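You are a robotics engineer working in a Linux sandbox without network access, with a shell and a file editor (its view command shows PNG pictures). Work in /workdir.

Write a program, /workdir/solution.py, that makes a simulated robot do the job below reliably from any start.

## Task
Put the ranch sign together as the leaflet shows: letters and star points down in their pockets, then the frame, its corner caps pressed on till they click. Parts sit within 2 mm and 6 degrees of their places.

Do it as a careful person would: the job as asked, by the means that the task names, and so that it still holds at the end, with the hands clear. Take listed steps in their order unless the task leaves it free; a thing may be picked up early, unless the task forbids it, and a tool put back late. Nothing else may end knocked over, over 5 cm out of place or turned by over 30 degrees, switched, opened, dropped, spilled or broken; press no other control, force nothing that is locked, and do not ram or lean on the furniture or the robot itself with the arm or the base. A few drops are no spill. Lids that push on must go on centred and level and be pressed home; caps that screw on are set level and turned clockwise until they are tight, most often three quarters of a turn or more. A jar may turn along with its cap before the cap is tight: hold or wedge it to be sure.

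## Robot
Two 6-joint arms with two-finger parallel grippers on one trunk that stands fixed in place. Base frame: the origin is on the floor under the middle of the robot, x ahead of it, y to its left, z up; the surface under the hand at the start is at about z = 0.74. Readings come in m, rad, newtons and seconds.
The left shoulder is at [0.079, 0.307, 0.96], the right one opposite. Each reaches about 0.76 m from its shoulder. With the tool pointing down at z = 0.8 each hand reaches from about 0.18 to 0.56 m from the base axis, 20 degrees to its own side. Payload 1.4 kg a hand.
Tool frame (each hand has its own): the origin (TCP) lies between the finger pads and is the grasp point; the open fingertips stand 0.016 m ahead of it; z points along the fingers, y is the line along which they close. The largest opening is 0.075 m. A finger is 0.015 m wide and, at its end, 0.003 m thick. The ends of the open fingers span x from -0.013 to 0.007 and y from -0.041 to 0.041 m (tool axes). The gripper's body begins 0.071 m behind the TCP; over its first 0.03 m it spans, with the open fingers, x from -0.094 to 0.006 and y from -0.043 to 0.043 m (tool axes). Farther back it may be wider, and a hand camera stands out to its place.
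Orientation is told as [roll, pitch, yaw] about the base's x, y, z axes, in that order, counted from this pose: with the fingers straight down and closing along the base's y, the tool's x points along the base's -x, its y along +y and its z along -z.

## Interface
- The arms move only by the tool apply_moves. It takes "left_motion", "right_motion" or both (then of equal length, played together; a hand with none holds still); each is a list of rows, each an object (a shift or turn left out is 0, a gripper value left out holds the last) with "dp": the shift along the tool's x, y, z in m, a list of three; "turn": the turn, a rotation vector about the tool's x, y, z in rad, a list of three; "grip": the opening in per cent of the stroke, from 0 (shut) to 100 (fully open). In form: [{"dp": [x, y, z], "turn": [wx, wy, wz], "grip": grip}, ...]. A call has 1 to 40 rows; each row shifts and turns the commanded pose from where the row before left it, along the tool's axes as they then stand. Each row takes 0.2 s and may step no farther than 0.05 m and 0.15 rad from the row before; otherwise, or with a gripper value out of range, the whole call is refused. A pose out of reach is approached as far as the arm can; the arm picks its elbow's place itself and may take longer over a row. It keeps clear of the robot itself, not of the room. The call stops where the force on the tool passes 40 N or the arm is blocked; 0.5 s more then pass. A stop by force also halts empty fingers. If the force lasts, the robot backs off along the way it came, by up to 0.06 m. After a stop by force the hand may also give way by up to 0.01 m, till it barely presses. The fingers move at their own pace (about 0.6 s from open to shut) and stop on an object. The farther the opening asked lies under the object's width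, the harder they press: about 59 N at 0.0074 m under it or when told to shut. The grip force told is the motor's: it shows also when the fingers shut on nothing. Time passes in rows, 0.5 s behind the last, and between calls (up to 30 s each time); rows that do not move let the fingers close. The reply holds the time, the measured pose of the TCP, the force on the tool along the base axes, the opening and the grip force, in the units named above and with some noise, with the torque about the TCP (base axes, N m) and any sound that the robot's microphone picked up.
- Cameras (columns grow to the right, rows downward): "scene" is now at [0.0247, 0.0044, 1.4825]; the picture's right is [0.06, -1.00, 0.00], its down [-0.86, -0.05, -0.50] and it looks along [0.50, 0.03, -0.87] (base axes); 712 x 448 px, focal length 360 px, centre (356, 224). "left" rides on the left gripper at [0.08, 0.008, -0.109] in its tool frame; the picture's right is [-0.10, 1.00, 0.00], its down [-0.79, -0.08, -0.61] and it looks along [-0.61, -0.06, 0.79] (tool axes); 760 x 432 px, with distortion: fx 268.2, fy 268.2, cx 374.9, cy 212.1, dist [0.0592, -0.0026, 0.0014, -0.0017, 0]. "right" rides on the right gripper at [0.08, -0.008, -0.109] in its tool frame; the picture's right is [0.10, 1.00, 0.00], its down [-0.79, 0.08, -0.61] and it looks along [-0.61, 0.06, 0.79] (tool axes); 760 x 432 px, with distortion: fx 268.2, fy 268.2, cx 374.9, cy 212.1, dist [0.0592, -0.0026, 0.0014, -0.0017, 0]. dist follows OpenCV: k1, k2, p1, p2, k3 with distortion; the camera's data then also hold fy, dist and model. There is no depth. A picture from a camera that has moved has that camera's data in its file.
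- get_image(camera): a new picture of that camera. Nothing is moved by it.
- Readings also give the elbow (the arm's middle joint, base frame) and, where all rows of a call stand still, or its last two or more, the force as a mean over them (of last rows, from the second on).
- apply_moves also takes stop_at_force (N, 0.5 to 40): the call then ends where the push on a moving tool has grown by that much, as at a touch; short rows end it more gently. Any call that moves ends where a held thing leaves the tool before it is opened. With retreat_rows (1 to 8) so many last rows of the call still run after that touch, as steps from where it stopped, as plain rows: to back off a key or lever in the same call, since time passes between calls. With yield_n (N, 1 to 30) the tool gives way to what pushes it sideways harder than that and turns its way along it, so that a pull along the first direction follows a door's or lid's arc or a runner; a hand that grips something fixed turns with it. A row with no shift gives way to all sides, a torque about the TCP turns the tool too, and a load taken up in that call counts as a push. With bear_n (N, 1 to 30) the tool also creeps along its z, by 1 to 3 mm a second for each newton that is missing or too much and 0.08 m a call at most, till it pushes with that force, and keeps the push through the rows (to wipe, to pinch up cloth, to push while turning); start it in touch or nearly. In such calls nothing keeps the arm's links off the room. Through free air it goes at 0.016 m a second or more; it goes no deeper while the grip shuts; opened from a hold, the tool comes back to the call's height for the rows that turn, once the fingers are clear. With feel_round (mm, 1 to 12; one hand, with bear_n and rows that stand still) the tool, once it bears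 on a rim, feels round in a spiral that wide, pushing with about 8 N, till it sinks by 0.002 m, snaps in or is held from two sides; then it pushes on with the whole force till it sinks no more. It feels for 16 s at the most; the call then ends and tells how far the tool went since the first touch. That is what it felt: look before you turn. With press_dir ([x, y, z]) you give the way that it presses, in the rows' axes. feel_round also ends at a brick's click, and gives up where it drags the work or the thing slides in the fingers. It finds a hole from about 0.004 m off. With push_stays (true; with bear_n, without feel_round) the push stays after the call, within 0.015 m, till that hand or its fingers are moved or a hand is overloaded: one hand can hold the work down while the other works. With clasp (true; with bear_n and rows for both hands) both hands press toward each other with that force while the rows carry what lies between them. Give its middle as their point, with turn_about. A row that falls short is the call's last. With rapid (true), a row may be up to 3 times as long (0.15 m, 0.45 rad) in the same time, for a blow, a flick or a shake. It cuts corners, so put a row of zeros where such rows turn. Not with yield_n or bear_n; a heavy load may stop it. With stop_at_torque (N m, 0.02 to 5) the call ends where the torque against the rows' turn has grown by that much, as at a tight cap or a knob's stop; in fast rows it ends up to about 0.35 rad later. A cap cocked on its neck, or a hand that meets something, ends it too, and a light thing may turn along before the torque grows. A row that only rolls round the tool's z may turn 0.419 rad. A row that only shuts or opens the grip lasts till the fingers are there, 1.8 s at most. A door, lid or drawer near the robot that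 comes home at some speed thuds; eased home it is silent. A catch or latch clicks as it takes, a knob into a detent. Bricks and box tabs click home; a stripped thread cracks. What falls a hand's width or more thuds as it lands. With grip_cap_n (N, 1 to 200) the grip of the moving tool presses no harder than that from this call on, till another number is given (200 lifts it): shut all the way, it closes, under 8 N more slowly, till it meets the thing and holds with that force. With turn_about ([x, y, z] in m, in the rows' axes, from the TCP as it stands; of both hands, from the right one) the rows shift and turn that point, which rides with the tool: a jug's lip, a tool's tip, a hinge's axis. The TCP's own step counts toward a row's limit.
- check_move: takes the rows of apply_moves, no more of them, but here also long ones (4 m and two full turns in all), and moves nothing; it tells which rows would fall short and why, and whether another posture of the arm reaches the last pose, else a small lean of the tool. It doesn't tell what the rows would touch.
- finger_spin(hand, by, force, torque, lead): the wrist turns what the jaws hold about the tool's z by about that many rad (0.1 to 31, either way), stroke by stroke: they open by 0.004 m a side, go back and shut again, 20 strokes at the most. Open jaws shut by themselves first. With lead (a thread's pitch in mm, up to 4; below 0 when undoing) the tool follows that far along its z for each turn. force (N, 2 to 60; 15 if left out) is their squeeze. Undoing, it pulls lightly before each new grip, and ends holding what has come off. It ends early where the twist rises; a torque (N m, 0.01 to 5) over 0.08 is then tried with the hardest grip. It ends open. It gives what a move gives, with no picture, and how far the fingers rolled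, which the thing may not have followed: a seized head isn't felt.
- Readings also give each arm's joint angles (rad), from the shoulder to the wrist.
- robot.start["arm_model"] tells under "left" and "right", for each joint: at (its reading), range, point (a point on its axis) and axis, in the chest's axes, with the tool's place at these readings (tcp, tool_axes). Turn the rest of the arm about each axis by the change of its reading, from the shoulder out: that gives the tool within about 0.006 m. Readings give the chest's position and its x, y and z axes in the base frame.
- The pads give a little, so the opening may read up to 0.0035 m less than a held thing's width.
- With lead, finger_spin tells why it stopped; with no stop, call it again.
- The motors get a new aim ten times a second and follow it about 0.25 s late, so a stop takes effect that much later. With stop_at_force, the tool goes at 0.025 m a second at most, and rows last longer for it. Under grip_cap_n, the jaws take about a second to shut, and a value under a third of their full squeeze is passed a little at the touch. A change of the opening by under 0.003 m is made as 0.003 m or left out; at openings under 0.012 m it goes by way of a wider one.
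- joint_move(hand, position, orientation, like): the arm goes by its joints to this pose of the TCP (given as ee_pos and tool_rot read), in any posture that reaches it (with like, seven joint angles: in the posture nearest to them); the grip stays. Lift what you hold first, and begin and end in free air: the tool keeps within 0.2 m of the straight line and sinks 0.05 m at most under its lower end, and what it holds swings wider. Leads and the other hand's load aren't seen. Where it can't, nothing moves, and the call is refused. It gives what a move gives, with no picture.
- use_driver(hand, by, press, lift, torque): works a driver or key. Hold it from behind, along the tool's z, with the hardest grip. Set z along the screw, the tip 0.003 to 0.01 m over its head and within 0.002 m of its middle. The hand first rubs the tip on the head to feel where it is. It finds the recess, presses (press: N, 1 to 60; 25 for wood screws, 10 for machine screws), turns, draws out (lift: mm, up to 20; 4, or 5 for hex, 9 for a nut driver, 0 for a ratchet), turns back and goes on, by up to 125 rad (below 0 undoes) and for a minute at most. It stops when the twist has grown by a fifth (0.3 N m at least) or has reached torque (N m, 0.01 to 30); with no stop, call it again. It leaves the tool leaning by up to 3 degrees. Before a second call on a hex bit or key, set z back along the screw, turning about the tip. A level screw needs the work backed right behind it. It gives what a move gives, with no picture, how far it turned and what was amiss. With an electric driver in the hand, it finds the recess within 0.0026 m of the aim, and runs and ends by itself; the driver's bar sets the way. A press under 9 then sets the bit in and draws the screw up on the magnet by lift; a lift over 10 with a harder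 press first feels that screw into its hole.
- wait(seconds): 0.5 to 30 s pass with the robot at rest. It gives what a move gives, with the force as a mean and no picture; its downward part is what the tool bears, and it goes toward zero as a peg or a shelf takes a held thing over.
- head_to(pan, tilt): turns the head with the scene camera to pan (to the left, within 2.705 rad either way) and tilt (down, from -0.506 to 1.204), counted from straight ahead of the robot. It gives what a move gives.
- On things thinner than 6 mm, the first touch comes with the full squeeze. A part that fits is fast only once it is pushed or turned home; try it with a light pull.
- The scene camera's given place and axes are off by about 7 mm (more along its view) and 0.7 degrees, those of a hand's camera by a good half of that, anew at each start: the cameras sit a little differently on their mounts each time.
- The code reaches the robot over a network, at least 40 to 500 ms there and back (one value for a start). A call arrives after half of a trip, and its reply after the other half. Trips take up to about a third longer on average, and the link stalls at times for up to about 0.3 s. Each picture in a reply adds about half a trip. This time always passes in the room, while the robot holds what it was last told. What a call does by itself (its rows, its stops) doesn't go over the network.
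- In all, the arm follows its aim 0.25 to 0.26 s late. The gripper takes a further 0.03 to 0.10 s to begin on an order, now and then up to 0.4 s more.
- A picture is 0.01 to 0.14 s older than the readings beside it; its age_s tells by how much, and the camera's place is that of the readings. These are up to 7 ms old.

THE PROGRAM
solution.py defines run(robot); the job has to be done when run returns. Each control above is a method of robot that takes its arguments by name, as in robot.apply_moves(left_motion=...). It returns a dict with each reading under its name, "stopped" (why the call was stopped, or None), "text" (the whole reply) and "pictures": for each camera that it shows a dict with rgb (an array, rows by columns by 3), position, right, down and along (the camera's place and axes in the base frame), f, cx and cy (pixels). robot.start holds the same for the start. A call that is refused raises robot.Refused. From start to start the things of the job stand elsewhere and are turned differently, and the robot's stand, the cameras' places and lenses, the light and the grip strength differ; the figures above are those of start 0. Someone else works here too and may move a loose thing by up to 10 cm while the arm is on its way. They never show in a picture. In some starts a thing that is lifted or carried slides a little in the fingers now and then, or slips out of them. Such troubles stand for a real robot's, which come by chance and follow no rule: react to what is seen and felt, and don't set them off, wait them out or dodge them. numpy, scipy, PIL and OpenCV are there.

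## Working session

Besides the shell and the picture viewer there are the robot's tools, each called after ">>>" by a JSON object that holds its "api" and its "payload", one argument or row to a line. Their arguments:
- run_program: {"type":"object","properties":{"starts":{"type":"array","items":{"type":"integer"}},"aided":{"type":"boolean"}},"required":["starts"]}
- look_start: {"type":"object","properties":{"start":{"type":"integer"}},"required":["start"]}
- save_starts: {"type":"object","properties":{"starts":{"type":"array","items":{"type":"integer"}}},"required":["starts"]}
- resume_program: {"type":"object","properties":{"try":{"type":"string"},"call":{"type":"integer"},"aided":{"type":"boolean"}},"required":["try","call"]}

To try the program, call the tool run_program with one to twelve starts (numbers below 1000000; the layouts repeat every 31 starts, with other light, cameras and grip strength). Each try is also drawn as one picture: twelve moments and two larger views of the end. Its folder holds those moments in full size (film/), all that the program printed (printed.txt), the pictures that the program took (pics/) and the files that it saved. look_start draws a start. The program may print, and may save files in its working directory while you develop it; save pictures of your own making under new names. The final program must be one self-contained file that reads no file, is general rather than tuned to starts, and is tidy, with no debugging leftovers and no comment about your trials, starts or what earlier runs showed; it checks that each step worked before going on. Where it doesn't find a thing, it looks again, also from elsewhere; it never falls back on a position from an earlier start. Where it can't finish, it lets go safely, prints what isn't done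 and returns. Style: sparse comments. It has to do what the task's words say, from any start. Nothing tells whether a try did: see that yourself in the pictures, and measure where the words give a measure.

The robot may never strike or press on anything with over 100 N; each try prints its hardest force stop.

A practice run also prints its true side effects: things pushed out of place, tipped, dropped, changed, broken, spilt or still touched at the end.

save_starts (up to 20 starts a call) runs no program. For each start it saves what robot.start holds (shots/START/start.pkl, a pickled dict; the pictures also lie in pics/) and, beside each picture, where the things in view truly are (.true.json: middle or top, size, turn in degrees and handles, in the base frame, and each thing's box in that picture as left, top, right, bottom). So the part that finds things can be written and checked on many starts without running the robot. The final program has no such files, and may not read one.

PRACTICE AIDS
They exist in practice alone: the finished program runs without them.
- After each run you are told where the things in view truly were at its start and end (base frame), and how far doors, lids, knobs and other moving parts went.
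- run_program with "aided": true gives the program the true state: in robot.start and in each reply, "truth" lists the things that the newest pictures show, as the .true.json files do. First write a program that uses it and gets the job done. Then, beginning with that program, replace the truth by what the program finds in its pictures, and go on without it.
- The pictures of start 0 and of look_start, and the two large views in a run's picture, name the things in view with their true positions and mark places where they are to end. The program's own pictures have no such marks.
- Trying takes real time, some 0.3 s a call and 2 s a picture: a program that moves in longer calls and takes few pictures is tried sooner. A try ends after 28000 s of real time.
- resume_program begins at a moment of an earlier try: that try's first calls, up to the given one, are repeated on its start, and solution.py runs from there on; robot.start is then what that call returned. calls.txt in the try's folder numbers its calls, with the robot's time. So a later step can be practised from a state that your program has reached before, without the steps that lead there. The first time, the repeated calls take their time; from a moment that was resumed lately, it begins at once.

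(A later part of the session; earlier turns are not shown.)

```bash
cd /workdir; cat src/i_job.py
```

```text
# ---------------------------------------------------------------- the job

STAGES = (LETTER_KINDS, [STAR], [SHORT], [LONG], [CAP])
PARKS = {"left": tool((0.28, 0.49, 1.08), 0.72, 0.7), "right": tool((0.33, -0.39, 1.08), -0.32, 0.7)}
HEAD_TURNS = ((0.0, 0.95), (0.25, 1.0), (-0.25, 0.9))
STILL = (0, 0, 0)
MISHAPS = (Trouble, ValueError, IndexError, cv2.error)


class Job:
    def __init__(self, robot):
        self.link = Link(robot)
        self.arms = [Arm(self.link, side) for side in PARKS]
        self.bench, self.busy, self.last, self.stale = None, None, None, True
        self.ready, self.sour, self.setbacks = set(), Counter(), []

    def move_to(self, arm, T, opening=None):
        arm.travel(T, self.bench.blocks(arm.held), opening)

    def park(self):
        if self.busy:
            self.move_to(self.busy, PARKS[self.busy.side])
        self.busy = None

    def look(self):
        """Finds the loose parts anew with the head's camera. Those that have moved are doubted."""
        self.park()
        hands = [apply(arm.at, HAND_POINTS + HAND_OPENS * arm.width) for arm in self.arms]
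        first, trusted = self.bench is None, []
        if not first:
            trusted = [p for p in self.bench.loose() if not p.doubted]
            self.bench.parts = [p for p in self.bench.parts if p.place is not None or p.sure]
        for pan, tilt in HEAD_TURNS:
            self.link.call("head_to", pan=pan, tilt=tilt)
            survey = Survey(self.link.picture("scene"), self.bench, hands)
            if survey.camera is not None:
                break
        else:
            raise Trouble("the board isn't in sight")
        bench, found = survey.bench, survey.loose_parts()
        for part in found:
            part.doubted = not first and not any(alike(part, p) for p in trusted)
        bench.parts += found
        bench.others = survey.obstacles(bench.parts)
        self.bench, self.stale = bench, False
        note('look', bench.board[:2, 3], len(bench.parts), len(bench.others), bool(bench.leaflet), [(p.kind.name, round(float(p.score), 2), p.doubted) for p in found if p.score < 0.7 or p.doubted])  #DEV

    def search(self, kinds):
        """Looks over the table with the hands' cameras for parts that the head's camera doesn't show."""
        for arm in sorted(self.arms, key=lambda arm: arm is not self.busy):
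            self.use(arm)
            for far, heading, lean in ((0.34, -0.5, 0), (0.38, 0.15, 0), (0.5, -0.2, 0.4)):
                spot = arm.body.shoulder + rz(heading * arm.sign) @ (far, 0, -0.03)
                self.move_to(arm, tool(spot, heading * arm.sign, lean), 0)
                sight = Sight(self.bench, arm)
                sight.board(1)
                hand = apply(arm.at, np.vstack([shape.V for shape in sight.hand]))
                found = Survey(sight.view, self.bench, [hand], arm.body.camera(), kinds).loose_parts()
                note('search', [(p.kind.name, round(float(p.score), 2), p.T[:2, 3]) for p in found])  #DEV
                for part in found:
                    part.doubted = True
                self.bench.parts += found
                if found:
                    return
        self.bench.ruled_out, self.stale = [], True

    def examine(self, part):
        """Sees from close by how a doubted part lies, or rules it out."""
        used, guess = [], Part(part.kind, part.T)
        note('%.0f' % self.link.now['clock'], 'EXAMINE', part.kind.name, part.T[:2, 3], end=' ')  #DEV
        self.setbacks.append(guess)
        for _ in range(2):
            arm, T = viewpoint(self.bench, self.arms, self.busy, part.T[:3, 3], used)
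            self.use(arm)
            self.move_to(arm, T, STROKE)
            sight = Sight(self.bench, arm)
            sight.board(1)
            if sight.recognise(part):
                note('is', ([part.kind.whole] + TUMBLED).index(part.kind), truth_of(part, part.T))  #DEV
                part.sure, part.doubted = True, False
                return
            part.kind, part.T, used = guess.kind, guess.T, [T]
        note('RULED OUT', truth_of(part, part.T))  #DEV
        self.bench.parts.remove(part)
        self.bench.ruled_out.append(guess)
        self.stale = True

    def use(self, arm):
        """Lets this arm work; the first time, it looks at the board from several sides to learn where it is."""
        if self.busy is not arm:
            self.park()
        self.busy = arm
        if arm in self.ready:
            return
        way = (self.bench.board[:3, 3] - arm.body.shoulder)[:2]
        far, heading, seen = norm(way), np.arctan2(way[1], way[0]), 0
        for k, (short, most, z, turn, lean) in enumerate(((0.12, 0.42, 0.89, 0, 0), (0.05, 0.47, 0.84, 0.7, 0),
                                                          (0.05, 0.47, 0.84, -0.7, 0), (0, 0.58, 0.83, 0, 0.55))):
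            spot = arm.body.shoulder[:2] + way / far * np.clip(far - short, 0.27, most)
            poses = np.array([tool((*spot, z), heading + turn * arm.sign, lean + more) for more in (0, 0.15, 0.3, 0.45)])
            self.move_to(arm, poses[np.argmin(strain(arm, poses, 0.012) + np.arange(4))])
            sight = Sight(self.bench, arm)
            if k == 0:
                sight.own_hand()
            seen += sight.board(8)
        note('calibrated', arm.side, seen)  #DEV
        if seen < 3:
            raise Trouble("the hand's camera doesn't find the board")
        self.ready.add(arm)

    def find(self, arm, part, T, opening):
        """Goes to the tool pose T and finds the part from there."""
        self.move_to(arm, T, opening)
        sight = Sight(self.bench, arm)
        sight.board(1)
        start = part.T
        for loose in (5, 12):
            turn = bool(part.kind.period) * loose * 0.025 / max(part.kind.radius, 0.025) + 0.01
            arm.body.mark(start, spread(loose, loose, 0, 0, 0, turn))
            if sight.lying(part):
                return
        raise Trouble("the part isn't where it was")

    def lies_as_thought(self, move):
        """Looks at a tumbled part from where it is to be taken, which tells its sides apart best."""
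        arm, part, lie = move.arm, move.part, move.part.kind
        self.move_to(arm, shift(z=RISE) @ move.start @ move.grasp.T, STROKE)
        sight = Sight(self.bench, arm)
        sight.board(1)
        if not sight.recognise(part):
            part.kind = lie
        return part.kind is lie

    def take(self, move):
        arm, part, grasp = move.arm, move.part, move.grasp
        part.T = move.start
        gap = room(self.bench.blocks(part), np.array([part.T @ grasp.T]), grasp.width + 0.008)[0]
        self.find(arm, part, shift(z=RISE) @ part.T @ grasp.T, grasp.width + np.clip(0.006 + 2 * gap, 0.005, 0.014))
        arm.go(part.T @ grasp.T)
        Sight(self.bench, arm).lying(part)
        if arm.land(part.T @ grasp.T, apply(inv(grasp.T), grasp.pinch)) > 0.005:
            raise Trouble("the fingers don't get down round the part")
        for force in (12, 200):
            arm.grip(0, force)
            note('w%.1f' % ((arm.width - grasp.width) * 1e3), end=' ')  #DEV
            if not -0.004 - 0.003 * (part.kind in TUMBLED) < arm.width - grasp.width < (0.002 if force > 12 else 0.005):
                arm.grip(grasp.width + 0.01)
                raise Trouble("the fingers didn't close on the part")
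        note()  #DEV
        arm.held, arm.grasp = part, grasp.squeezed(inv(arm.at) @ part.T)
        arm.taken, self.link.clicked = arm.grasp, False

    def hover(self, arm, T):
        """Brings the held part to T and measures it and the board from there."""
        T = T @ inv(arm.grasp)
        if norm((arm.at - T)[:2, 3]) < 0.02:
            arm.go(shift(z=T[2, 3] - arm.at[2, 3]) @ arm.at, 0.01)
            arm.go(T)
        else:
            self.move_to(arm, T)
        if arm.width < 0.009:
            raise Trouble("the part has left the fingers")
        sight = Sight(self.bench, arm)
        sight.board()
        if arm.held.kind not in TUMBLED:
            sight.in_hand()

    def let_go(self, arm, T, spare):
        part, arm.held = arm.held, None
        part.T, part.sure = T, True
        arm.grip(arm.width + spare)
        if tilt_of(T) > 0.1:
            self.doubt(part)
            arm.go(shift(*WITHDRAWAL * T[:2, 2]) @ arm.body.hand(arm.goal), 0.004)
        arm.go(shift(z=RISE) @ arm.at, 0.012)

    def set_down(self, arm, T):
        self.hover(arm, shift(z=0.012) @ T)
        down, middle = shift(z=-0.001) @ T @ inv(arm.grasp), arm.grasp[:3, 3]
        arm.work([(4, down, STILL, middle), (3, down, (0, 0, -2.5), middle)])
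        note('down', mmdeg(inv(T) @ arm.at @ arm.grasp))  #DEV
        self.let_go(arm, level(arm.at @ arm.grasp, T[2, 3]) if tilt_of(T) < 0.1 else T, 0.009)

    def doubt(self, part):
        part.sure, part.doubted, self.stale = False, True, True

    def seat(self, arm, goal, entry):
        """Dips one corner into the pocket, slides it home, lays the part level and wiggles it down."""
        back, corner, middle = inv(arm.grasp), apply(arm.grasp, entry.point), arm.grasp[:3, 3]
        axes = goal[:3, :3] @ np.array([-entry.across, -entry.along, (0, 0, -1), np.cross(entry.across, (0, 0, 1))]).T
        home = (0, 0, -POCKET, 0)
        steps = [(5, (1, 1, -1, 1), (0, 0, 0, 0), corner), (2, (1, 1, -1.2, 1), (0, 0, 2.5, 0), corner),
                 (4, (0, 1, -2.5, 1), (3, 0.5, 2.5, 0), corner), (4, (0, 0, -4, 1), (1.5, 3.5, 3, 0), corner),
                 (5, (0, 0, -POCKET, 0.4), (2, 2, 4, 0), corner), (3, home, (0, 0, 5, 0), middle)]
        steps += [(2, (*home, yaw), (a, 0, 6, b), middle)
                  for yaw, a, b in ((2, -2.5, 0), (-2, 0, 2.5), (-2, 2.5, 0), (2, 0, -2.5))]
        steps += [(3, home, (0, 0, 1, 0), middle)]
        arm.work([(rows, goal @ entry.pose(*state) @ back, axes @ force, point) for rows, state, force, point in steps])
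        note('end', mmdeg(inv(goal) @ arm.at @ arm.grasp), end=' ')  #DEV
        return (arm.at @ arm.grasp - goal)[2, 3] < (0.002 if arm.held.kind is STAR else 0.0032)

    def thread(self, arm, goal, entry):
        """Catches the pin with the part's near hole, then any other pin with its far hole, and sinks it."""
        back, mouth, span = inv(arm.grasp), apply(arm.grasp, entry.point), -2 * entry.point[0]
        axes, link, bias = goal[:3, :3] * (entry.way, 1, -1), self.link, np.zeros(3)

        def play(steps, share=0.0):
            """Tells where the hole's mouth has got to, counted from the pin's top as the entry counts."""
            point, aim = apply(arm.grasp, entry.point + (share * span, 0, 0)), shift(*axes @ bias * MM) @ goal
            arm.work([(rows, aim @ entry.pose(*state) @ back, axes @ force, point) for rows, state, force in steps])
            at = (apply(inv(goal) @ arm.at, mouth) - (entry.point[0], 0, entry.top)) * (entry.way, 1, 1) / MM
            note('(%.1f %.1f %.1f)' % tuple(at), end=' ')  #DEV
            return at

        def wiggle(state, side, down, y=0.0):
            return [(1, state, (side * np.cos(a), side * np.sin(a) + y, down)) for a in np.arange(1, 9) * np.pi / 4]

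        for y in (0, 2.2, -2.2):
            for again in range(3):
                *spot, touch = play([(3, (-3.5, y, 4, 1), STILL)] * bool(y or again) + [(5, (-3.5, y, -2.5, 1), STILL)])
                miss = np.subtract(spot, (-3.5, y))
                bias[:2] = np.clip(bias[:2] - 0.6 * miss, -7, 7)
                if -3 < miss[0] < 2.5 and abs(miss[1]) < 2:
                    break
            note('S', end='')  #DEV
            steps, beyond = [(1, (-3.5, y, touch, 1), (0, 0, 1.8))], (5, y, touch - 1.2, 1)
            for push in (1.5, 3.5, 5.5):
                if play(steps + [(6 if steps else 3, beyond, (push, 0, 1.8))])[0] > -1.5:
                    break
                steps = []
            level_off = (1.5, y, min(touch, 0) - 6, 0.4 * bool(span))
            sunk = play([(4, level_off, (1.5, 0, 2.5))] + wiggle(level_off, 1.5, 2.5) + [(1, level_off, (0, 0, 1.5))])[2]
            if sunk < min(touch - 3.2, -3.5) or sunk < -6 or link.clicked:
                break
        else:
            play([(3, (0, 0, 3, 0.5), STILL)])
            return link.clicked
        if not span:
            for force in (12, 20, 28):
                if not link.clicked:
                    play([(4, (0, 0, -8.5, 0), (0, 0, force)), (1, (0, 0, -8.5, 0), (0, 0, force))])
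            play([(3, (0, 0, -8.5, 0), (0, 0, 1))])
            if not link.clicked:
                play([(3, (0, 0, -4, 0), STILL)])
            return link.clicked
        end = (0, 0, -entry.depth, 0)
        outward = np.sign(axes[:, 1] @ (goal - self.bench.board)[:3, 3])
        for swing in (0.011, -0.015):
            play([(rows, (0, 0, -7, 0, k * swing / span), (0, 0, 1.5)) for rows, k in ((4, 0), (4, 1), (9, -1), (4, 0))], 0.3)
            play([(6, end, (0, 0, 1.5))] + 2 * wiggle(end, 3, 2.5, outward) + [(2, end, (0, 0, 1))], 0.3)
            off = inv(goal) @ arm.at @ arm.grasp
            note('end', mmdeg(off), end=' ')  #DEV
            if off[2, 3] < entry.top - entry.point[2] - entry.depth * MM + 0.0035:
                return True
        return False

    def fit_in(self, move):
        arm, part, goal = move.arm, move.part, move.end
        for k in range(3):
            entry = move.entries[k % len(move.entries)]
            note('  try', ENTRIES[part.kind].index(entry), end=' ')  #DEV
            self.hover(arm, goal @ entry.hover)
            clicked = part.kind is CAP and self.link.clicked
            if clicked or (self.seat if isinstance(entry, Entry) else self.thread)(arm, goal, entry):
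                note('HOME')  #DEV
                part.place = move.place
                self.let_go(arm, goal, 0.005)
                if part.kind is not CAP and not self.shows_home(arm, [part]):
                    self.inspect([part])
                note('  LEFT', part.place is not None, truth_of(part, goal))  #DEV
                return
            note('FAIL')  #DEV
        raise Trouble("the part doesn't go in")

    def shows_home(self, arm, parts):
        """Those of these placed parts that the hand's camera shows flat down in their places."""
        sight = Sight(self.bench, arm)
        arm.body.P[21:27, 21:27] += np.diag(spread(1, 1, 1, 0.3, 0.3, 0.3) ** 2)
        sight.board()
        home = []
        for part in parts:
            rise, part.shown = sight.rise(part)
            if rise < (0.003 if part.kind in RAILS else 0.0023):
                home.append(part)
        return home

    def inspect(self, parts):
        """Looks at each end of these placed parts; what doesn't show home from two sides is loose again."""
        spots = [(p, apply(p.T, (x, 0, 0))) for p in parts
                 for x in ((-0.8 * p.kind.radius, 0.8 * p.kind.radius) if p.kind in RAILS else (0,))]
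        doubted = []
        while spots:
            part, point = spots[0]
            arm, T = viewpoint(self.bench, self.arms, self.busy, point, [T for p, T in doubted if p is part])
            self.use(arm)
            self.move_to(arm, T, STROKE)
            near = [spot for spot in spots if norm(spot[1] - point) < 0.065]
            home = self.shows_home(arm, {p for p, _ in near})
            note('inspected', part.kind.name, len(home), len(near))  #DEV
            spots = [s for s in spots if not (s[0] in home and any(s is n for n in near))]
            if part not in home:
                doubted.append((part, T))
                if sum(p is part for p, _ in doubted) == 2:
                    note('LOOSE', part.kind.name, truth_of(part, part.T))  #DEV
                    part.T, part.place, part.doubted = part.shown, None, True
                    spots = [s for s in spots if s[0] is not part]

    def put_down(self, move):
        """Gets rid of a part that is still in the hand."""
        arm, part = move.arm, move.part
        try:
            if part.kind is CAP and self.link.clicked:
                part.place = move.place
                self.let_go(arm, move.end, 0.005)
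            elif arm.width > move.grasp.width - 0.007:
                planner = Planner(self.bench, self.arms, part, self.sour)
                way = planner.refuge(np.where([hold == (arm, move.grasp) for hold in planner.holds], 0, np.inf))
                self.set_down(arm, way[1] if way else move.start)
        except MISHAPS:
            arm.grip(move.grasp.width + 0.01)
        finally:
            arm.held = None

    def carry(self, move):
        arm, part = move.arm, move.part
        note('%.0f' % self.link.now['clock'], part.kind.name, arm.side, 'lean', round(move.grasp.lean / DEG), 'to', move.place, end=' ')  #DEV
        self.use(arm)
        try:
            if part.kind in TUMBLED and not self.lies_as_thought(move):
                note('OTHER LIE')  #DEV
                return
            self.take(move)
            if move.place is None:
                self.set_down(arm, move.end)
            else:
                self.fit_in(move)
            self.last = part
        except MISHAPS:
            note('\nTROUBLE', *mishap())  #DEV
            self.sour[arm, move.grasp] += 2
            if arm.held:
                self.put_down(move)
            if part.place is None:
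                self.doubt(part)
            self.stale = True

    def draw(self, drag):
        arm, part, tip = drag.arm, drag.part, drag.point
        note('%.0f' % self.link.now['clock'], 'DRAG', part.kind.name, arm.side, round(tilt_of(drag.hand @ pose(DOWN)) / DEG), part.T[:2, 3], drag.touch * 1e3, end=' ')  #DEV
        self.use(arm)
        try:
            self.find(arm, part, shift(z=0.035) @ drag.start, 0)
            arm.go(shift(z=0.01) @ drag.start)
            Sight(self.bench, arm).lying(part)
            note('over', (apply(arm.at, tip) - apply(drag.start, tip)) * 1e3, end=' ')  #DEV
            down = np.array([0, 0, -2.0])
            arm.work([(4, drag.start, STILL, tip), (2, drag.start, down, tip)])
            note('on', (apply(arm.at, tip) - apply(drag.start, tip)) * 1e3, end=' ')  #DEV
            Sight(self.bench, arm)  #DEV
            arm.work([(14, drag.stroke @ drag.start, down - drag.out, tip)])
            note('off', (apply(arm.at, tip) - apply(drag.start, tip)) * 1e3)  #DEV
            Sight(self.bench, arm)  #DEV
            arm.go(shift(*RISE * np.array([0, 0, 1]) + 0.004 * drag.out) @ arm.at, 0.012)
        finally:
            self.doubt(part)

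    def advance(self, kinds):
        """Takes one step with the handiest loose part of these kinds."""
        bench = self.bench
        tried = {p: sum(alike(p, spot) for spot in self.setbacks) for p in bench.loose(kinds)}
        parts = sorted(tried, key=lambda p: (tried[p] // 3, p is not self.last, p.T[2, 3] < FACE_Z - 0.01,
                                             KINDS.index(p.kind.whole), norm((p.T - bench.board)[:2, 3])))
        for part in parts:
            if part.doubted:
                return self.examine(part)
            move = tried[part] % 5 != 4 and Planner(bench, self.arms, part, self.sour).best()
            if move:
                return self.carry(move)
        for part in parts:
            drag = best_drag(bench, self.arms, part)
            if drag:
                return self.draw(drag)
        for part in parts:
            self.doubt(part)
        if not parts:
            self.search(kinds)

    def complete(self, kinds):
        """Works till all parts of these kinds show home."""
        checked, self.stale = False, True
        for _ in range(8 * sum(len(kind.places) for kind in kinds) + 12):
            try:
                if self.stale:
                    self.look()
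                if self.bench.lacking(kinds):
                    checked = False
                    self.advance(kinds)
                elif checked or kinds == [CAP]:
                    return True
                else:
                    self.inspect([p for kind in kinds for p in self.bench.placed(kind).values()])
                    checked = True
            except MISHAPS:
                note('\nTROUBLE!', *mishap())  #DEV
                self.stale = True
        return False

    def run(self):
        for arm in self.arms:
            try:
                arm.jump(PARKS[arm.side])
            except Trouble:
                arm.go(PARKS[arm.side], 0.04)
        done = all(self.complete(kinds) for kinds in dev_stages(STAGES))
        for _ in range(3):
            with suppress(*MISHAPS):
                self.park()
        if not done:
            lacking = Counter(kind.name for kind in (self.bench.lacking(KINDS) if self.bench else KINDS))
            print("Not done. Still to be placed:", ", ".join(f"{name} x{n}" for name, n in lacking.items()) or "none, but unchecked")


def run(robot):
    Job(robot).run()
```

```bash
cd /workdir; cat src/e_arm.py
```

```text
# ---------------------------------------------------------------- arms

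DOWN = np.diag([-1.0, 1, -1])
UPPER, FORE, BEND, WRIST = 0.264, np.hypot(0.245, 0.06), np.arctan2(0.06, 0.245), 0.074
GRIP = np.array([0.044, 0, 0.1663])
JOINT_LOW = np.array([-1.9, -1.5, 0.0, -1.53, -1.53, -2.05])
JOINT_HIGH = np.array([1.9, 2.05, 2.75, 1.53, 1.53, 2.05])
STROKE, CEILING = 0.075, 0.795


def tool(p, heading=0.0, lean=0.0, bank=0.0):
    return pose(rz(heading) @ rx(bank) @ ry(-lean) @ DOWN, p)


def forward(q):
    """The tool's pose seen from the shoulder, and gravity's torque on each joint."""
    a, s, e, w, v, r = q
    pitch = np.pi - s - e - w
    elbow = UPPER * np.sin(s)
    wrist = elbow + FORE * np.sin(s + e - BEND)
    hub = np.array([0.02 + wrist + WRIST * np.sin(pitch), 0,
                    UPPER * np.cos(s) + FORE * np.cos(s + e - BEND) - WRIST * np.cos(pitch)])
    link = ry(-pitch)
    R = link @ rx(v) @ DOWN @ rz(r)
    arm = R @ (0.009, 0, 0.056)
    hand, twist = hub[0] - 0.02 + arm[0], np.array([-arm[1], arm[0], 0])
    load = 9.8 * np.array([0, 0.65 * elbow + 0.55 * (elbow + wrist) + 1.3 * hand,
                           0.55 * (wrist - elbow) + 1.3 * (hand - elbow), 1.3 * (hand - wrist),
                           1.3 * twist @ link[:, 0], 1.3 * twist @ R[:, 2]])
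    return pose(rz(a) @ R, rz(a) @ (hub + R @ GRIP)), load


def backward(T):
    """Joint angles for tool poses seen from the shoulder, and how much reach is left (m)."""
    R = T[..., :3, :3]
    x, y, z = np.moveaxis(T[..., :3, 3] - R @ GRIP, -1, 0)
    a = np.arctan2(y, x)
    c, s = np.cos(a)[..., None], np.sin(a)[..., None]
    out, side = c * R[..., 0, :] + s * R[..., 1, :], c * R[..., 1, :] - s * R[..., 0, :]
    pitch = np.arctan2(out[..., 2], -R[..., 2, 2])
    x, z = np.hypot(x, y) - 0.02 - WRIST * np.sin(pitch), z + WRIST * np.cos(pitch)
    fold = np.arccos(np.clip((x * x + z * z - UPPER ** 2 - FORE ** 2) / (2 * UPPER * FORE), -1, 1))
    lift = np.arctan2(x, z) - np.arctan2(FORE * np.sin(fold), UPPER + FORE * np.cos(fold))
    q = [a, lift, fold + BEND, np.pi - pitch - lift - fold - BEND, np.arcsin(side[..., 2].clip(-1, 1)),
         np.arctan2(side[..., 0], side[..., 1])]
    return np.stack(q, -1), UPPER + FORE - np.hypot(x, z)


class Trouble(Exception):
    """A step that went wrong."""


class Link:
    """The robot and its newest readings."""

    def __init__(self, robot):
        self.robot, self.now, self.clicked = robot, robot.start, False

    def call(self, name, **args):
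        try:
            self.now = getattr(self.robot, name)(**args)
        except self.robot.Refused as refusal:
            raise Trouble(refusal) from None
        self.clicked |= any(word in str(self.now.get("heard")) for word in ("snap", "click"))
        return self.now

    def picture(self, camera):
        return View(self.robot.get_image(camera=camera)["pictures"][camera])


class Body:
    """Where an arm truly is, given its joint readings: a Kalman filter fed by the hand's camera.

    The state holds joint offsets, joint flex, the shoulder's place, the lens's place on the hand,
    a remainder that holds only near the present posture, and the place of the part to be taken.
    """

    FLEX = np.array([0, 0.0005, 0.001, 0.008, 0.008, 0.008])
    REST = spread(0.7, 0.7, 0.7, 0.2, 0.2, 0.2)
    NOISE = spread(0.12, 0.12, 0.12, 0.04, 0.04, 0.04)

    def __init__(self, sign):
        self.shoulder, self.lens = np.array([0.06, 0.3 * sign, 0.96]), lens_place(sign)
        self.z = np.r_[np.zeros(6), self.FLEX, np.zeros(18)]
        self.P = np.diag(np.r_[np.full(6, 0.03), 0.7 * self.FLEX + 1e-6, 0.012, 0.012, 0.001,
                               spread(2.3, 2.3, 4.5, 0.25, 0.25, 0.25), self.REST, np.ones(3)] ** 2)
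        self.q, self.spot = np.zeros(6), np.eye(4)

    def hand(self, q, z=None):
        z = self.z if z is None else z
        T = forward(q + z[:6] + z[6:12] * forward(q)[1])[0]
        T[:3, 3] += self.shoulder + z[12:15]
        return T @ to_pose(z[21:27])

    def mount(self, z=None):
        return self.lens @ to_pose((self.z if z is None else z)[15:21])

    def camera(self, z=None):
        return self.hand(self.q, z) @ self.mount(z)

    def mark(self, T, sigma):
        self.spot, self.z[27:], self.P[27:], self.P[:, 27:] = T, 0, 0, 0
        self.P[27:, 27:] = np.diag(sigma[[0, 1, 5]] ** 2)

    def marked(self, z=None):
        x, y, yaw = (self.z if z is None else z)[27:]
        return self.spot @ flat(x, y, 0, yaw)

    def rough(self, T):
        """Readings and spare reach for any number of true tool poses."""
        q, slack = backward(shift(*-(self.shoulder + self.z[12:15])) @ T @ inv(to_pose(self.z[21:27])))
        q = q - self.z[:6]
        return q, np.minimum(slack, (UPPER + FORE) * (1 - np.cos((q[..., 2] - BEND) / 2)))

    def readings(self, T):
        q = aim = self.rough(T)[0]
        for _ in range(2):
            q = aim - self.z[6:12] * forward(q)[1]
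        return q

    def arrive(self, q):
        keep = np.exp(-norm(q - self.q) / 0.8)
        fade = np.r_[np.ones(21), np.full(6, keep), np.ones(3)]
        self.q, self.z, self.P = q, self.z * fade, self.P * np.outer(fade, fade)
        self.P[21:27, 21:27] += np.diag((1 - keep ** 2) * self.REST ** 2 + self.NOISE ** 2)

    def slopes(self, seen):
        """How the pose that seen(state) gives changes with the state."""
        back = inv(seen(self.z))
        return np.array([to_vec(back @ seen(self.z + d)) for d in 1e-5 * np.eye(len(self.z))]).T / 1e-5

    def doubt(self, seen):
        J = self.slopes(seen)
        return J @ self.P @ J.T

    def learn(self, seen, found, noise):
        before = self.z
        for _ in range(3):
            J = self.slopes(seen)
            gain = self.P @ J.T @ np.linalg.inv(J @ self.P @ J.T + noise)
            miss = to_vec(inv(seen(self.z)) @ found)
            self.z = before + gain @ (miss + J @ (self.z - before))
            if norm(miss) < 0.01:
                break
        self.P = self.P - gain @ J @ self.P
        self.P = (self.P + self.P.T) / 2


class Arm:
    """Moves one arm between true poses. The motors' aim leads each joint by its friction and its load."""

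    FRICTION = np.array([4.3, 3, 1.5, 3, 5.5, 5.5]) * 0.001
    DRAG = np.array([0, 1.42, 1.35, 4.7, 0, 0]) * 0.001
    SAG = np.array([0, -0.2, -0.55, -1.2, 0, 0]) * 0.001
    STIFFNESS = np.array([80.0, 80, 80, 10, 10, 10])

    def __init__(self, link, side):
        self.link, self.side, self.sign = link, side, 1 if side == "left" else -1
        self.body, self.held, self.grasp, self.taken = Body(self.sign), None, None, None
        self.take_readings()
        self.rest()

    def rest(self):
        self.aim = self.goal = self.body.q
        self.told, self.play, self.load, self.trim = forward(self.aim)[0], np.zeros(6), np.zeros(6), (0, 0)

    def reading(self, name):
        return self.link.now[self.side + "_" + name]

    def take_readings(self):
        R = Rotation.from_euler("xyz", self.reading("tool_rot")).as_matrix() @ DOWN
        self.body.arrive(backward(pose(R, self.reading("ee_pos") - self.body.shoulder))[0])
        self.width = self.reading("gripper_width")

    @property
    def at(self):
        return self.body.hand(self.body.q)

    def picture(self):
        view = self.link.picture(self.side)
        self.body.arrive(backward(shift(*-self.body.shoulder) @ view.told @ inv(self.body.lens))[0])
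        return view

    def send(self, aims, opening=None, **options):
        """Plays joint aims, a row each."""
        rows = []
        for aim in aims:
            A, B = self.told, forward(aim)[0]
            step = to_vec(inv(A) @ B)
            n = int(max(norm(step[:3]) / 0.049, norm(step[3:]) / 0.148)) + 1
            for k in range(1, n + 1):
                step = to_vec(inv(self.told) @ between(A, B, k / n)).round(4)
                rows.append({"dp": step[:3].tolist(), "turn": step[3:].tolist()})
                self.told = self.told @ to_pose(step)
            self.aim = aim
        if opening is not None:
            rows[0]["grip"] = float(np.clip(100 * opening / STROKE, 0, 100))
        for k in range(0, len(rows), 40):
            stopped = self.link.call("apply_moves", **{self.side + "_motion": rows[k:k + 40]}, **options)["stopped"]
            self.take_readings()
            if stopped:
                self.rest()
                raise Trouble(stopped)

    def follow(self, path, loads=None, opening=None, trim=(0, 0), **options):
        """Goes through these joint readings, with these torques to spare for what the hand pushes on."""
        aims = []
        for q, load in zip(path, np.zeros((len(path), 6)) if loads is None else loads):
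            self.play, self.goal, self.load = np.clip(self.play + (q - self.goal) / 0.001, -1, 1), q, load
            weight = forward(q)[1]
            friction = self.FRICTION + self.DRAG * np.abs(weight - load) + trim[1]
            aims.append(q + trim[0] + self.SAG * weight + self.play * friction + load / self.STIFFNESS)
        self.trim = trim
        self.send(aims + aims[-1:], opening, **options)
        keep_rest(self, len(path))  #DEV

    def line(self, A, B, pace):
        """Readings along a straight line, slowing toward its end."""
        w = to_vec(inv(A) @ B)
        n = int(np.ceil(max(norm(w[:3]) / pace, norm(w[3:]) / 0.13, 1e-6)))
        parts = list(np.arange(1, n + 1) / n)
        if norm(w[:3]) > 0.008:
            parts[-1:] = [1 - 0.35 / n, 1]
        return [self.body.readings(between(A, B, s)) for s in parts]

    def go(self, T, pace=0.015, **options):
        self.follow(self.line(self.at, T, pace), **options)

    def settle(self, T):
        """Comes down to T once more, allowing for where the joints came to rest; load and friction share the blame."""
        miss, self.goal = 0.7 * (self.goal - self.body.q), self.body.q
        friction = np.clip(miss / 2, -0.006, 0.006)
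        path = [self.body.readings(shift(z=z) @ T) for z in (0.006, 0.007, 0.004, 0.0015, 0)]
        self.follow(path, trim=(self.trim[0] + miss - friction, self.trim[1] + friction * self.play))

    def land(self, T, point):
        """Brings this point of the tool to where it is at the pose T, and tells how far off it stays."""
        for k in range(4):
            miss = apply(self.at, point) - apply(T, point)
            note('miss', (miss * 1e3).round(1), end=' ')  #DEV
            if k == 3 or norm(miss) < 0.0024 + 0.0005 * k:
                return norm(miss)
            if miss[2] > 0.005:
                above = shift(z=miss[2] + 0.004) @ T
                self.go(above)
                self.settle(above)
                self.go(T, trim=self.trim)
            else:
                self.settle(T)

    def work(self, steps, **options):
        """Plays steps of (rows, the tool's pose, a force to push with, the point of the tool that pushes)."""
        path, loads, last, before = [], [], self.body.hand(self.goal), self.load
        for rows, T, force, point in steps:
            q = self.body.readings(T)
            moves = np.array([apply(self.body.hand(q + d), point) for d in 1e-5 * np.eye(6)])
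            load = (moves - apply(self.body.hand(q), point)) @ force / 1e-5
            for s in np.arange(1, rows + 1) / rows:
                path.append(self.body.readings(between(last, T, s)))
                loads.append(before + s * (load - before))
            last, before = T, load
        self.follow(path, loads, **options)

    def jump(self, T):
        """Goes by the robot's own joint move, which also sets its commanded pose anew."""
        aim = self.body.readings(T)
        told = forward(aim)[0]
        self.link.call("joint_move", hand=self.side, position=(told[:3, 3] + self.body.shoulder).tolist(),
                       orientation=Rotation.from_matrix(told[:3, :3] @ DOWN).as_euler("xyz").tolist())
        self.take_readings()
        self.rest()
        self.aim, self.goal, self.told = aim, aim, told

    def grip(self, opening, force=200):
        """Works the jaws, with most of the lead taken off the joints so that they don't creep."""
        if np.abs(self.play).max() > 0.5:
            self.play = 0.35 * self.play
            self.follow([self.goal], trim=self.trim)
        self.send([self.aim], opening, grip_cap_n=force)

    def travel(self, T, blocks, opening=None):
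        """Rises, swings over by the joints and round what stands tall, and comes down at T."""
        body, here = self.body, self.at
        points = HAND_POINTS + HAND_OPENS * max(self.width, opening or 0)
        if self.held:
            points = np.vstack([points, apply(self.grasp, self.held.shape.V)])

        def lifted(A):
            return shift(z=max(0.0, CEILING - apply(A, points)[:, 2].min())) @ A

        def swing(stops):
            poses = [stops[0]]
            for A, B in zip(stops, stops[1:]):
                a, b = body.readings(A), body.readings(B)
                n = int(np.ceil(max(norm(A[:3, 3] - B[:3, 3]) / 0.04, np.abs(b - a).max() / 0.12,
                                    norm(to_vec(inv(A) @ B)[3:]) / 0.13, 1)))
                poses += [lifted(body.hand(a + (b - a) * s)) for s in np.arange(1, n + 1) / n]
            X = np.array([apply(A, points) for A in poses])
            gaps = np.min([block.gap(X).min(1) for block in blocks if block.top > CEILING], 0)
            steps = np.arange(len(poses))
            wanted = np.minimum(np.minimum(gaps[0] + 0.004 * steps, gaps[-1] + 0.004 * steps[::-1]), 0.025)
            return 1000 * max((wanted - gaps).max() - 0.002, 0), poses

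        start, end, rng = lifted(here), lifted(T), np.random.default_rng(0)
        tight, poses = swing([start, end])
        a, b = body.readings(start), body.readings(end)
        for k in range(80):
            if not tight and (k == 0 or k > 20):
                break
            via = body.hand(a + (b - a) * np.repeat(rng.random(2), 3))
            via = lifted(shift(*rng.uniform((-0.15, -0.1, 0), (0.08, 0.1, 0.06))) @ via)
            if np.isfinite(strain(self, via)):
                tight, poses = min((tight, poses), swing([start, via, end]), key=lambda way: 3 * way[0] + len(way[1]))
        if k: note('(via', k, round(tight, 1), ')', end=' ')  #DEV
        path = self.line(here, start, 0.025) if start[2, 3] > here[2, 3] + MM else []
        path += [body.readings(A) for A in poses[1:-1] + [between(poses[-2], end, 0.65), end]]
        if end[2, 3] > T[2, 3] + MM:
            path += self.line(end, T, 0.02)
        self.follow(path, None, opening)
        off = to_vec(inv(T) @ self.at)
        if norm(off[:3]) > 0.008 or norm(off[3:]) > 0.03:
            note('(resync', mmdeg(inv(T) @ self.at), ')')  #DEV
            self.jump(T)
```

```bash
cd /workdir; cat src/f_bench.py; cat dev/devblock.py; cat dev/build.py
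```

```text
# ---------------------------------------------------------------- what lies where

SLIPS = ((0, 0), (-0.008, 0), (0.008, 0), (0, -12), (0, 12))


class Part:
    """A part is sure once a hand has seen or set it close by, and doubted while it may have tumbled."""

    def __init__(self, kind, T):
        self.kind, self.T, self.shown, self.place = kind, T, T, None
        self.sure, self.doubted = False, False

    @property
    def shape(self):
        return self.kind.shape if self.place is None else self.kind.sunk


def alike(a, b):
    return a.kind.whole is b.kind.whole and norm((a.T - b.T)[:2, 3]) < 0.015


def outline_at(outline, T):
    return outline @ T[:2, :2].T + T[:2, 3]


class Block:
    """A convex obstacle with upright sides, under a level top and perhaps a slope (normal, offset)."""

    def __init__(self, corners, top, slope=None, give=0.0):
        P = self.corners = hull(np.array(corners, float))
        n = (np.roll(P, -1, 0) - P)[:, ::-1] * (1, -1)
        self.normals = n / np.linalg.norm(n, axis=1, keepdims=True)
        self.offsets, self.top, self.slope = (self.normals * P).sum(1) - give, top, slope

    def beside(self, X):
        return (X[..., :2] @ self.normals.T - self.offsets).max(-1)

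    def gap(self, X):
        gap = np.maximum(self.beside(X), X[..., 2] - self.top)
        return gap if self.slope is None else np.maximum(gap, X @ self.slope[0] - self.slope[1])


def level(T, z=None):
    return flat(T[0, 3], T[1, 3], T[2, 3] if z is None else z, yaw_of(T))


class Bench:
    """The board and the parts, in a frame that the board defines and that is close to the base frame."""

    def __init__(self, board):
        self.board, self.parts, self.others, self.leaflet, self.ruled_out = board, [], [], None, []

    def goal(self, kind, place):
        return self.board @ kind.places[place]

    def placed(self, kind):
        return {p.place: p for p in self.parts if p.kind is kind and p.place is not None}

    def loose(self, kinds=KINDS):
        return [p for p in self.parts if p.kind.whole in kinds and p.place is None]

    def open_places(self, kind):
        return [k for k in range(len(kind.places)) if k not in self.placed(kind)]

    def lacking(self, kinds):
        return [kind for kind in kinds for _ in self.open_places(kind)]

    def floor(self, xy):
        u, v = np.abs(apply(inv(self.board), (xy[0], xy[1], 0))[:2])
        tops = [p.T[2, 3] + p.kind.height for p in self.parts if p.place is not None and p.kind in RAILS
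                and (np.abs(apply(inv(p.T), (xy[0], xy[1], 0))[:2]) < p.kind.outline.max(0)).all()]
        return max(tops + [FACE_Z if u < 0.160 and v < 0.114 else TABLE_Z])

    def blocks(self, without=None):
        B = self.board
        blocks = [Block(outline_at(box(179, 133) * MM, B), FACE_Z - 0.008),
                  Block(outline_at(box(160, 114) * MM, B), FACE_Z - 0.001),
                  Block(box(0.165, 0.43), 0.895),
                  Block(outline_at(box(0.1, 1) + (0.76, 0), B), 2.0)]
        blocks += [Block(outline_at(circle(4, x, y, 8) * MM, B), FACE_Z + PIN_TOP * MM) for x, y in PINS]
        blocks += [Block(outline_at(p.kind.outline, p.T), p.T[2, 3] + min(p.kind.height, 0.018),
                         give=0.002 * (p.place is not None)) for p in self.parts if p is not without]
        return blocks + self.others + [self.leaflet] * bool(self.leaflet)

    def scenery(self, camera, without=None):
        """Shapes in painting order as (shape, pose in the camera's frame, part); True stands for the board."""
        eye, back = camera[:3, 3], inv(camera)
        rank = {SHORT: 1, LONG: 2, CAP: 4}
        rows = [(-1, 0, BOARD, self.board, True)]
        rows += [(0 if p.place is None else rank.get(p.kind, 0), -norm(p.T[:3, 3] - eye), p.shape, p.T, p)
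                 for p in self.parts if p is not without]
        for x, y in PINS:
            foot = 16 if int(y < 0) in self.placed(LONG) else 8 if int(x < 0) in self.placed(SHORT) else 0
            rows.append((3, 0, PIN[foot], self.board @ shift(x * MM, y * MM), True))
        return [(shape, back @ T, owner) for _, _, shape, T, owner in sorted(rows, key=lambda r: r[:2])]


class Sight:
    """A picture of a hand's camera, with all that is expected in it."""

    def __init__(self, bench, arm):
        self.bench, self.arm, self.body = bench, arm, arm.body
        self.view = arm.picture()
        self.hand = [gripper_shape(outlines, arm.sign, arm.width) for outlines in (FINGERS, PALM)]
        keep_sight(self)  #DEV

    def expected(self, camera):
        arm, hand = self.arm, inv(self.body.mount())
        rows = self.bench.scenery(camera, arm.held) + [(self.hand[0], hand, arm)]
        if arm.held:
            rows.append((arm.held.shape, hand @ arm.grasp, arm.held))
        return [r for r in rows + [(self.hand[1], hand, arm)]
                if r[2] is arm or self.view.inside(self.view.project(apply(r[1], r[0].V)), -150).any()]

    def fit(self, owners, frame, cov, reaches, gap=2.0, camera=None):
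        rows = self.expected(self.body.camera() if camera is None else camera)
        moving = [k for k, r in enumerate(rows) if any(r[2] is o for o in owners)]
        if not moving:
            return Fit(frame)
        return self.view.fit([r[:2] for r in rows], moving, frame, cov, reaches, gap)

    def own_hand(self):
        """Learns where the lens sits from the gripper's outline."""
        body, hand = self.body, inv(self.body.mount())
        fit = self.view.fit([(shape, hand) for shape in self.hand], [0, 1], np.eye(4),
                            spread(2.5, 2.5, 4, 0.3, 0.3, 0.3), (24, 10, 3, 2))
        if fit.share > 0.5:
            seen = body.mount()
            noise = fit.cov + np.diag(spread(0.2, 0.2, 0.4, 0.06, 0.06, 0.06) ** 2)
            body.learn(lambda z: inv(body.mount(z)) @ seen, fit.T, noise)
        return fit.share > 0.5

    def board(self, tries=2):
        """Finds the board and learns from it where the arm is."""
        body, board = self.body, self.bench.board

        def seen(z):
            return inv(body.camera(z)) @ board

        cov = 2 * body.doubt(seen) + np.diag(spread(0.5, 0.5, 0.5, 0.1, 0.1, 0.1) ** 2)
        root, rng, best = np.linalg.cholesky(cov), np.random.default_rng(1), Fit(None)
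        owners = [True] + [p for p in self.bench.parts if p.place is not None]
        unsure = np.sqrt(np.trace(cov[:3, :3])) > 0.008
        for k in range(tries):
            frame = seen(body.z) @ to_pose(0.6 * (k > 0) * root @ rng.standard_normal(6))
            reaches = (40, 20, 8, 3, 2) if unsure else (20, 8, 3, 2) if k else (8, 3, 2)
            fit = self.fit(owners, frame, cov * (1 + 3 * (k > 0)), reaches, 4.0, board @ inv(frame))
            if fit.share > best.share and fit.count > 80:
                best = fit
            if best.share > 0.55:
                break
        before = body.hand(body.q)  #DEV
        found = best.share > 0.42 or best.share > 0.33 and best.count > 450
        if found:
            body.learn(seen, best.T, 2 * best.cov)
        note('b%.2f/%d' % (best.share, best.count), *(('d%.1f' % (1e3 * norm((body.hand(body.q) - before)[:3, 3])),) if best.count else ()), end=' ')  #DEV
        return found

    def lying(self, part):
        """Finds the marked part, and learns where it lies."""
        body = self.body

        def seen(z):
            return inv(body.camera(z)) @ body.marked(z)

        frame, fits = seen(body.z), []
        cov = 2 * body.doubt(seen) + np.diag(spread(0.7, 0.7, 0.7, 0.3, 0.3, 0.5 * bool(part.kind.period) + 0.01) ** 2)
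        loose = 2 * np.sqrt(cov[:2, :2].trace() / 2 + cov[5, 5] * part.kind.radius ** 2 / 4)
        reach = int(np.clip(loose * self.view.f / max(frame[2, 3], 0.1), 8, 36))
        for k in (0, -1, 1, -2, 2) if part.kind in RAILS else (0,):
            slide = shift(k * np.sqrt(cov[0, 0]))
            part.T = body.marked() @ slide
            fits.append(self.fit([part], frame @ slide, cov, (reach, 8, 3, 2)[int(reach < 12):]))
        fit, part.T = max(fits, key=lambda fit: fit.share * fit.count), body.marked()
        if fit.share > 0.4:
            ray = inv(frame)[:3, 3]
            noise = 2 * fit.cov + np.diag(spread(0.3, 0.3, 0.3, 2, 2, 0.5) ** 2)
            noise[:3, :3] += np.outer(ray, ray) * 0.025 ** 2
            body.learn(seen, fit.T, noise)
        note('p%.2f/%d' % (fit.share, fit.count), mmdeg(inv(part.T) @ body.marked())[[0, 1, 5]], end=' ')  #DEV
        part.T = body.marked()
        return fit.share > 0.4

    def recognise(self, part):
        """Tries each way that the part may lie or lean, and takes on the one that shows best."""
        camera, whole, floor = self.body.camera(), part.kind.whole, self.bench.floor(part.T[:2, 3])
        step, turn = (np.pi, 2) if whole in RAILS else (30 * DEG, 12)

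        def attempt(kind, T, lift, tilt):
            part.kind, part.T = kind, T
            sigma = spread(5, 5, lift, tilt, tilt / (1 + 3 * (whole in RAILS)), turn if kind.period else 0.01)
            fit = self.fit([part], inv(camera) @ T, sigma, (20, 8, 3, 2))
            return fit.share * fit.count / (fit.count + 15), kind, camera @ fit.T

        start = level(part.T, floor)
        tries = [attempt(kind, start @ pose(rz(yaw)), 2, 1.5) for kind in [whole] + TUMBLED if kind.whole is whole
                 for yaw in np.arange(0, kind.period or 1e-6, step)]
        tries.sort(key=lambda row: -row[0])
        score, kind, T = tries[0]
        T = level(T, floor)
        note('r', [(round(s, 2), ([whole] + TUMBLED).index(k)) for s, k, _ in tries[:4]], end=' ')  #DEV
        if score < 0.66:
            leaning = max((attempt(k, shift(z=up) @ U, 5, 12) for _, k, U in tries[:4] for up in (0, 0.008)), key=lambda row: row[0])
            note('lean %.2f' % leaning[0], round(tilt_of(leaning[2]) / DEG), end=' ')  #DEV
            if leaning[0] > score + 0.08:
                score, kind, T = leaning
        part.kind, part.T = kind, T
        return score > 0.42

    def in_hand(self):
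        """Finds the held part between the pads, where it was taken or where it has slid to."""
        arm, mount = self.arm, self.body.mount()

        def attempt(slide, turn, sigma, *reaches):
            arm.grasp = pose(ry(turn * DEG), slide * np.cross((0, 1, 0), arm.taken[:3, 2])) @ arm.taken
            return self.fit([arm.held], inv(mount) @ arm.grasp, carried(sigma, arm.grasp), (*reaches, 8, 3, 2))

        fit = attempt(0, 0, spread(1.5, 0.5, 1.5, 0.7, 2, 1))
        note('h%.2f' % fit.share, end='')  #DEV
        if fit.count and fit.share < 0.7:
            others = [attempt(*start, spread(5, 1, 5, 2, 8, 3), 24) for start in SLIPS]
            note('|%.2f' % max(other.share for other in others), end='')  #DEV
            others = [other for other in others if other.share > max(fit.share + 0.09, 0.3) and other.count > 1.1 * fit.count]
            if others:
                fit = max(others, key=lambda other: other.share)
                note(' SLID', mmdeg(mount @ fit.T @ inv(arm.taken)), end=' ')  #DEV
                arm.taken = mount @ fit.T
        note('', mmdeg(mount @ fit.T @ inv(arm.taken)), end=' ')  #DEV
        arm.grasp = mount @ fit.T if fit.share > 0.25 else arm.taken

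    def rise(self, part):
        """How far the part's highest corner stands above its place, and the pose in which it shows."""
        kind, camera = part.kind, self.body.camera()
        frame, half = inv(camera) @ part.T, np.abs(kind.outline).max(0)
        sigma = np.r_[0.0004, 0.0004, 0.003, np.minimum(0.003 / half[::-1], 0.07), 0.0004 / kind.radius]
        fit = self.fit([part], frame, sigma, (8, 3, 2))
        rise = apply(inv(frame) @ fit.T, np.insert(kind.outline, 2, 0, 1))[:, 2].max()
        note('s%.2f/%d rise %.1f' % (fit.share, fit.count, rise * 1e3), end=' ')  #DEV
        return (rise, camera @ fit.T) if fit.share > (0.35 if kind in RAILS else 0.52) else (np.inf, part.T)


# ================================================================ DEV ONLY
import os, sys, pickle, time, traceback
np.set_printoptions(suppress=True, precision=3, linewidth=200)
_OUT, _LOG, _SIGHTS, _STATE = None, [], [], {}
def note(*a, **k):
    print(*[str(x).replace('  ', ' ').replace('  ', ' ') if isinstance(x, np.ndarray) else x for x in a], **k, file=_OUT, flush=True)
def mmdeg(T): return (to_vec(T) / spread(1, 1, 1, 1, 1, 1)).round(1)
def mishap():
    e = sys.exc_info()[1]
    return (str(e)[:110],) if isinstance(e, Trouble) else (traceback.format_exc(),)
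_RESTS = []
def keep_rest(a, n): _RESTS.append((a.side, n, a.goal.copy(), a.play.copy(), a.load.copy(), np.array([np.zeros(6) + t for t in a.trim]), a.body.q.copy(), bool(a.held), len(_LOG)))
def dev_stages(S): return [S[k] for k in _CFG.get('stages', range(5))]
def keep_sight(s):
    b, a = s.bench, s.arm
    _SIGHTS.append(dict(n=len(_LOG), side=a.side, z=a.body.z.copy(), P=a.body.P.copy(), q=a.body.q.copy(), spot=a.body.spot, width=a.width,
                        grasp=a.grasp, taken=a.taken, held=b.parts.index(a.held) if a.held in b.parts else None, board=b.board,
                        parts=[((KINDS + TUMBLED).index(p.kind), p.T, p.place) for p in b.parts], by=sys._getframe(2).f_code.co_name))
    note('#%d' % len(_LOG), end=' ')
_NAMES = {'wooden %s letter' % k.name.lower(): k for k in LETTER_KINDS}
_NAMES.update({'star point': STAR, 'short frame rail': SHORT, 'long frame rail': LONG, 'corner cap': CAP})
def truth_of(part, goal):
    T = [t for t in _LOG[-1]['reply'].get('truth', []) if _NAMES.get(t['name']) is part.kind.whole]
    if not T: return ''
    t = min(T, key=lambda t: norm(t['centre'] - goal[:3, 3]))
    return 'TRUTH z%.3f tilt %s' % (t['centre'][2], t['tilt']) if norm(t['centre'] - goal[:3, 3]) < .04 else ''
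class Logged:
    def __init__(s, robot): s.robot, s.start, s.Refused = robot, robot.start, robot.Refused
    def __getattr__(s, name):
        def f(**k):
            r = getattr(s.robot, name)(**k); c = dict(r)
            if c.get('pictures'): c['pictures'] = {n: {a: b for a, b in p.items() if a != 'rgb'} for n, p in c['pictures'].items()}
            _LOG.append(dict(name=name, args=k, reply=c))
            if r.get('stopped'): note('STOP', r['stopped'][:150])
            if r.get('heard'): note('HEARD', r['heard'], end=' ')
            return r
        return f
_run = run
def run(robot):
    global _OUT
    _OUT, t0 = open('out.txt', 'w'), time.time()
    _modes()
    try: _run(Logged(robot))
    except Exception: traceback.print_exc(file=_OUT); print('CRASH')
    finally:
        note('\nreal', round(time.time() - t0), 'cpu', round(time.process_time()), 'clock', max(l['reply'].get('clock', 0) for l in _LOG))
        pickle.dump(dict(log=_LOG, sights=_SIGHTS, rests=_RESTS), open('log.pkl', 'wb'))
def _modes():
    if _CFG.get('until'):
        advance = Job.advance
        def limited(job, kinds):
            if job.link.now['clock'] > _CFG['until']: raise KeyError('time is up')
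            advance(job, kinds)
        Job.advance = limited
    if _CFG.get('far') or _CFG.get('only'):
        ignored, loose, look = [], Bench.loose, Job.look
        def far_look(job):
            first = job.bench is None
            look(job)
            if first and _CFG.get('only'):
                for p in job.bench.parts:
                    if min(norm(p.T[:2, 3] - xy) for xy in _CFG['only']) > .03: ignored.append(Part(p.kind, p.T))
                    else: p.doubted = True
            elif first:
                ignored.extend(Part(p.kind, p.T) for p in job.bench.parts if p.score < .68 or
                               min(norm((p.T[:3, 3] - a.body.shoulder)[:2]) for a in job.arms) < .63 or Planner(job.bench, job.arms, p, job.sour).best())
        Job.look = far_look
        Bench.loose = lambda b, kinds=KINDS: [p for p in loose(b, kinds) if kinds is KINDS or not any(alike(p, q) for q in ignored)]
        Bench.lacking = lambda b, kinds: [p.kind for p in b.loose(kinds)]
    if _CFG.get('drop'):
        fit_in, left = Job.fit_in, list(_CFG['drop'])
        def dropping(job, move):
            arm, part = move.arm, move.part
            todo = [d for d in left if d[0] == part.kind.name[:3]]
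            if not todo: return fit_in(job, move)
            left.remove(todo[0])
            _, how, height = todo[0]
            if how == 'place':
                T = shift(z=height) @ move.end @ to_pose([0.004, 0.01, 0, 0.2, 0.3, 0.2])
            else:
                planner = Planner(job.bench, job.arms, part, job.sour)
                A = shift(z=height) @ pose(ry(how * DEG) if part.kind is STAR else ry(how * DEG))
                T = planner.refuge(np.where([hold == (arm, move.grasp) for hold in planner.holds], 0, np.inf), A)
                if not T: note('NO DROP SPOT'); return fit_in(job, move)
                T = T[1]
            job.hover(arm, T)
            arm.grip(0.06)
            arm.go(shift(*(0.03 * T[:3, 2] + (0, 0, 0.02))) @ arm.at)
            arm.held = None
            raise Trouble('DROPPED ON PURPOSE')
        Job.fit_in = dropping
import glob,sys,re
src=''.join(open(f).read() for f in sorted(glob.glob('/workdir/src/*.py')))
if sys.argv[1]=='final':
    src=''.join(l for l in src.splitlines(True) if not l.rstrip().endswith('#DEV')).replace('dev_stages(STAGES)','STAGES').replace('except Trouble as trouble:  #','except Trouble:  #')
else:
    src="import os\nos.environ['OMP_NUM_THREADS']=os.environ['OPENBLAS_NUM_THREADS']='1'\n"+src+open('/workdir/dev/devblock.py').read()+'_CFG = dict(%s)\n'%(sys.argv[2] if len(sys.argv)>2 else '')
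open('/workdir/solution.py','w').write(src); compile(src,'solution.py','exec'); print(len(src.splitlines()),'lines')
```

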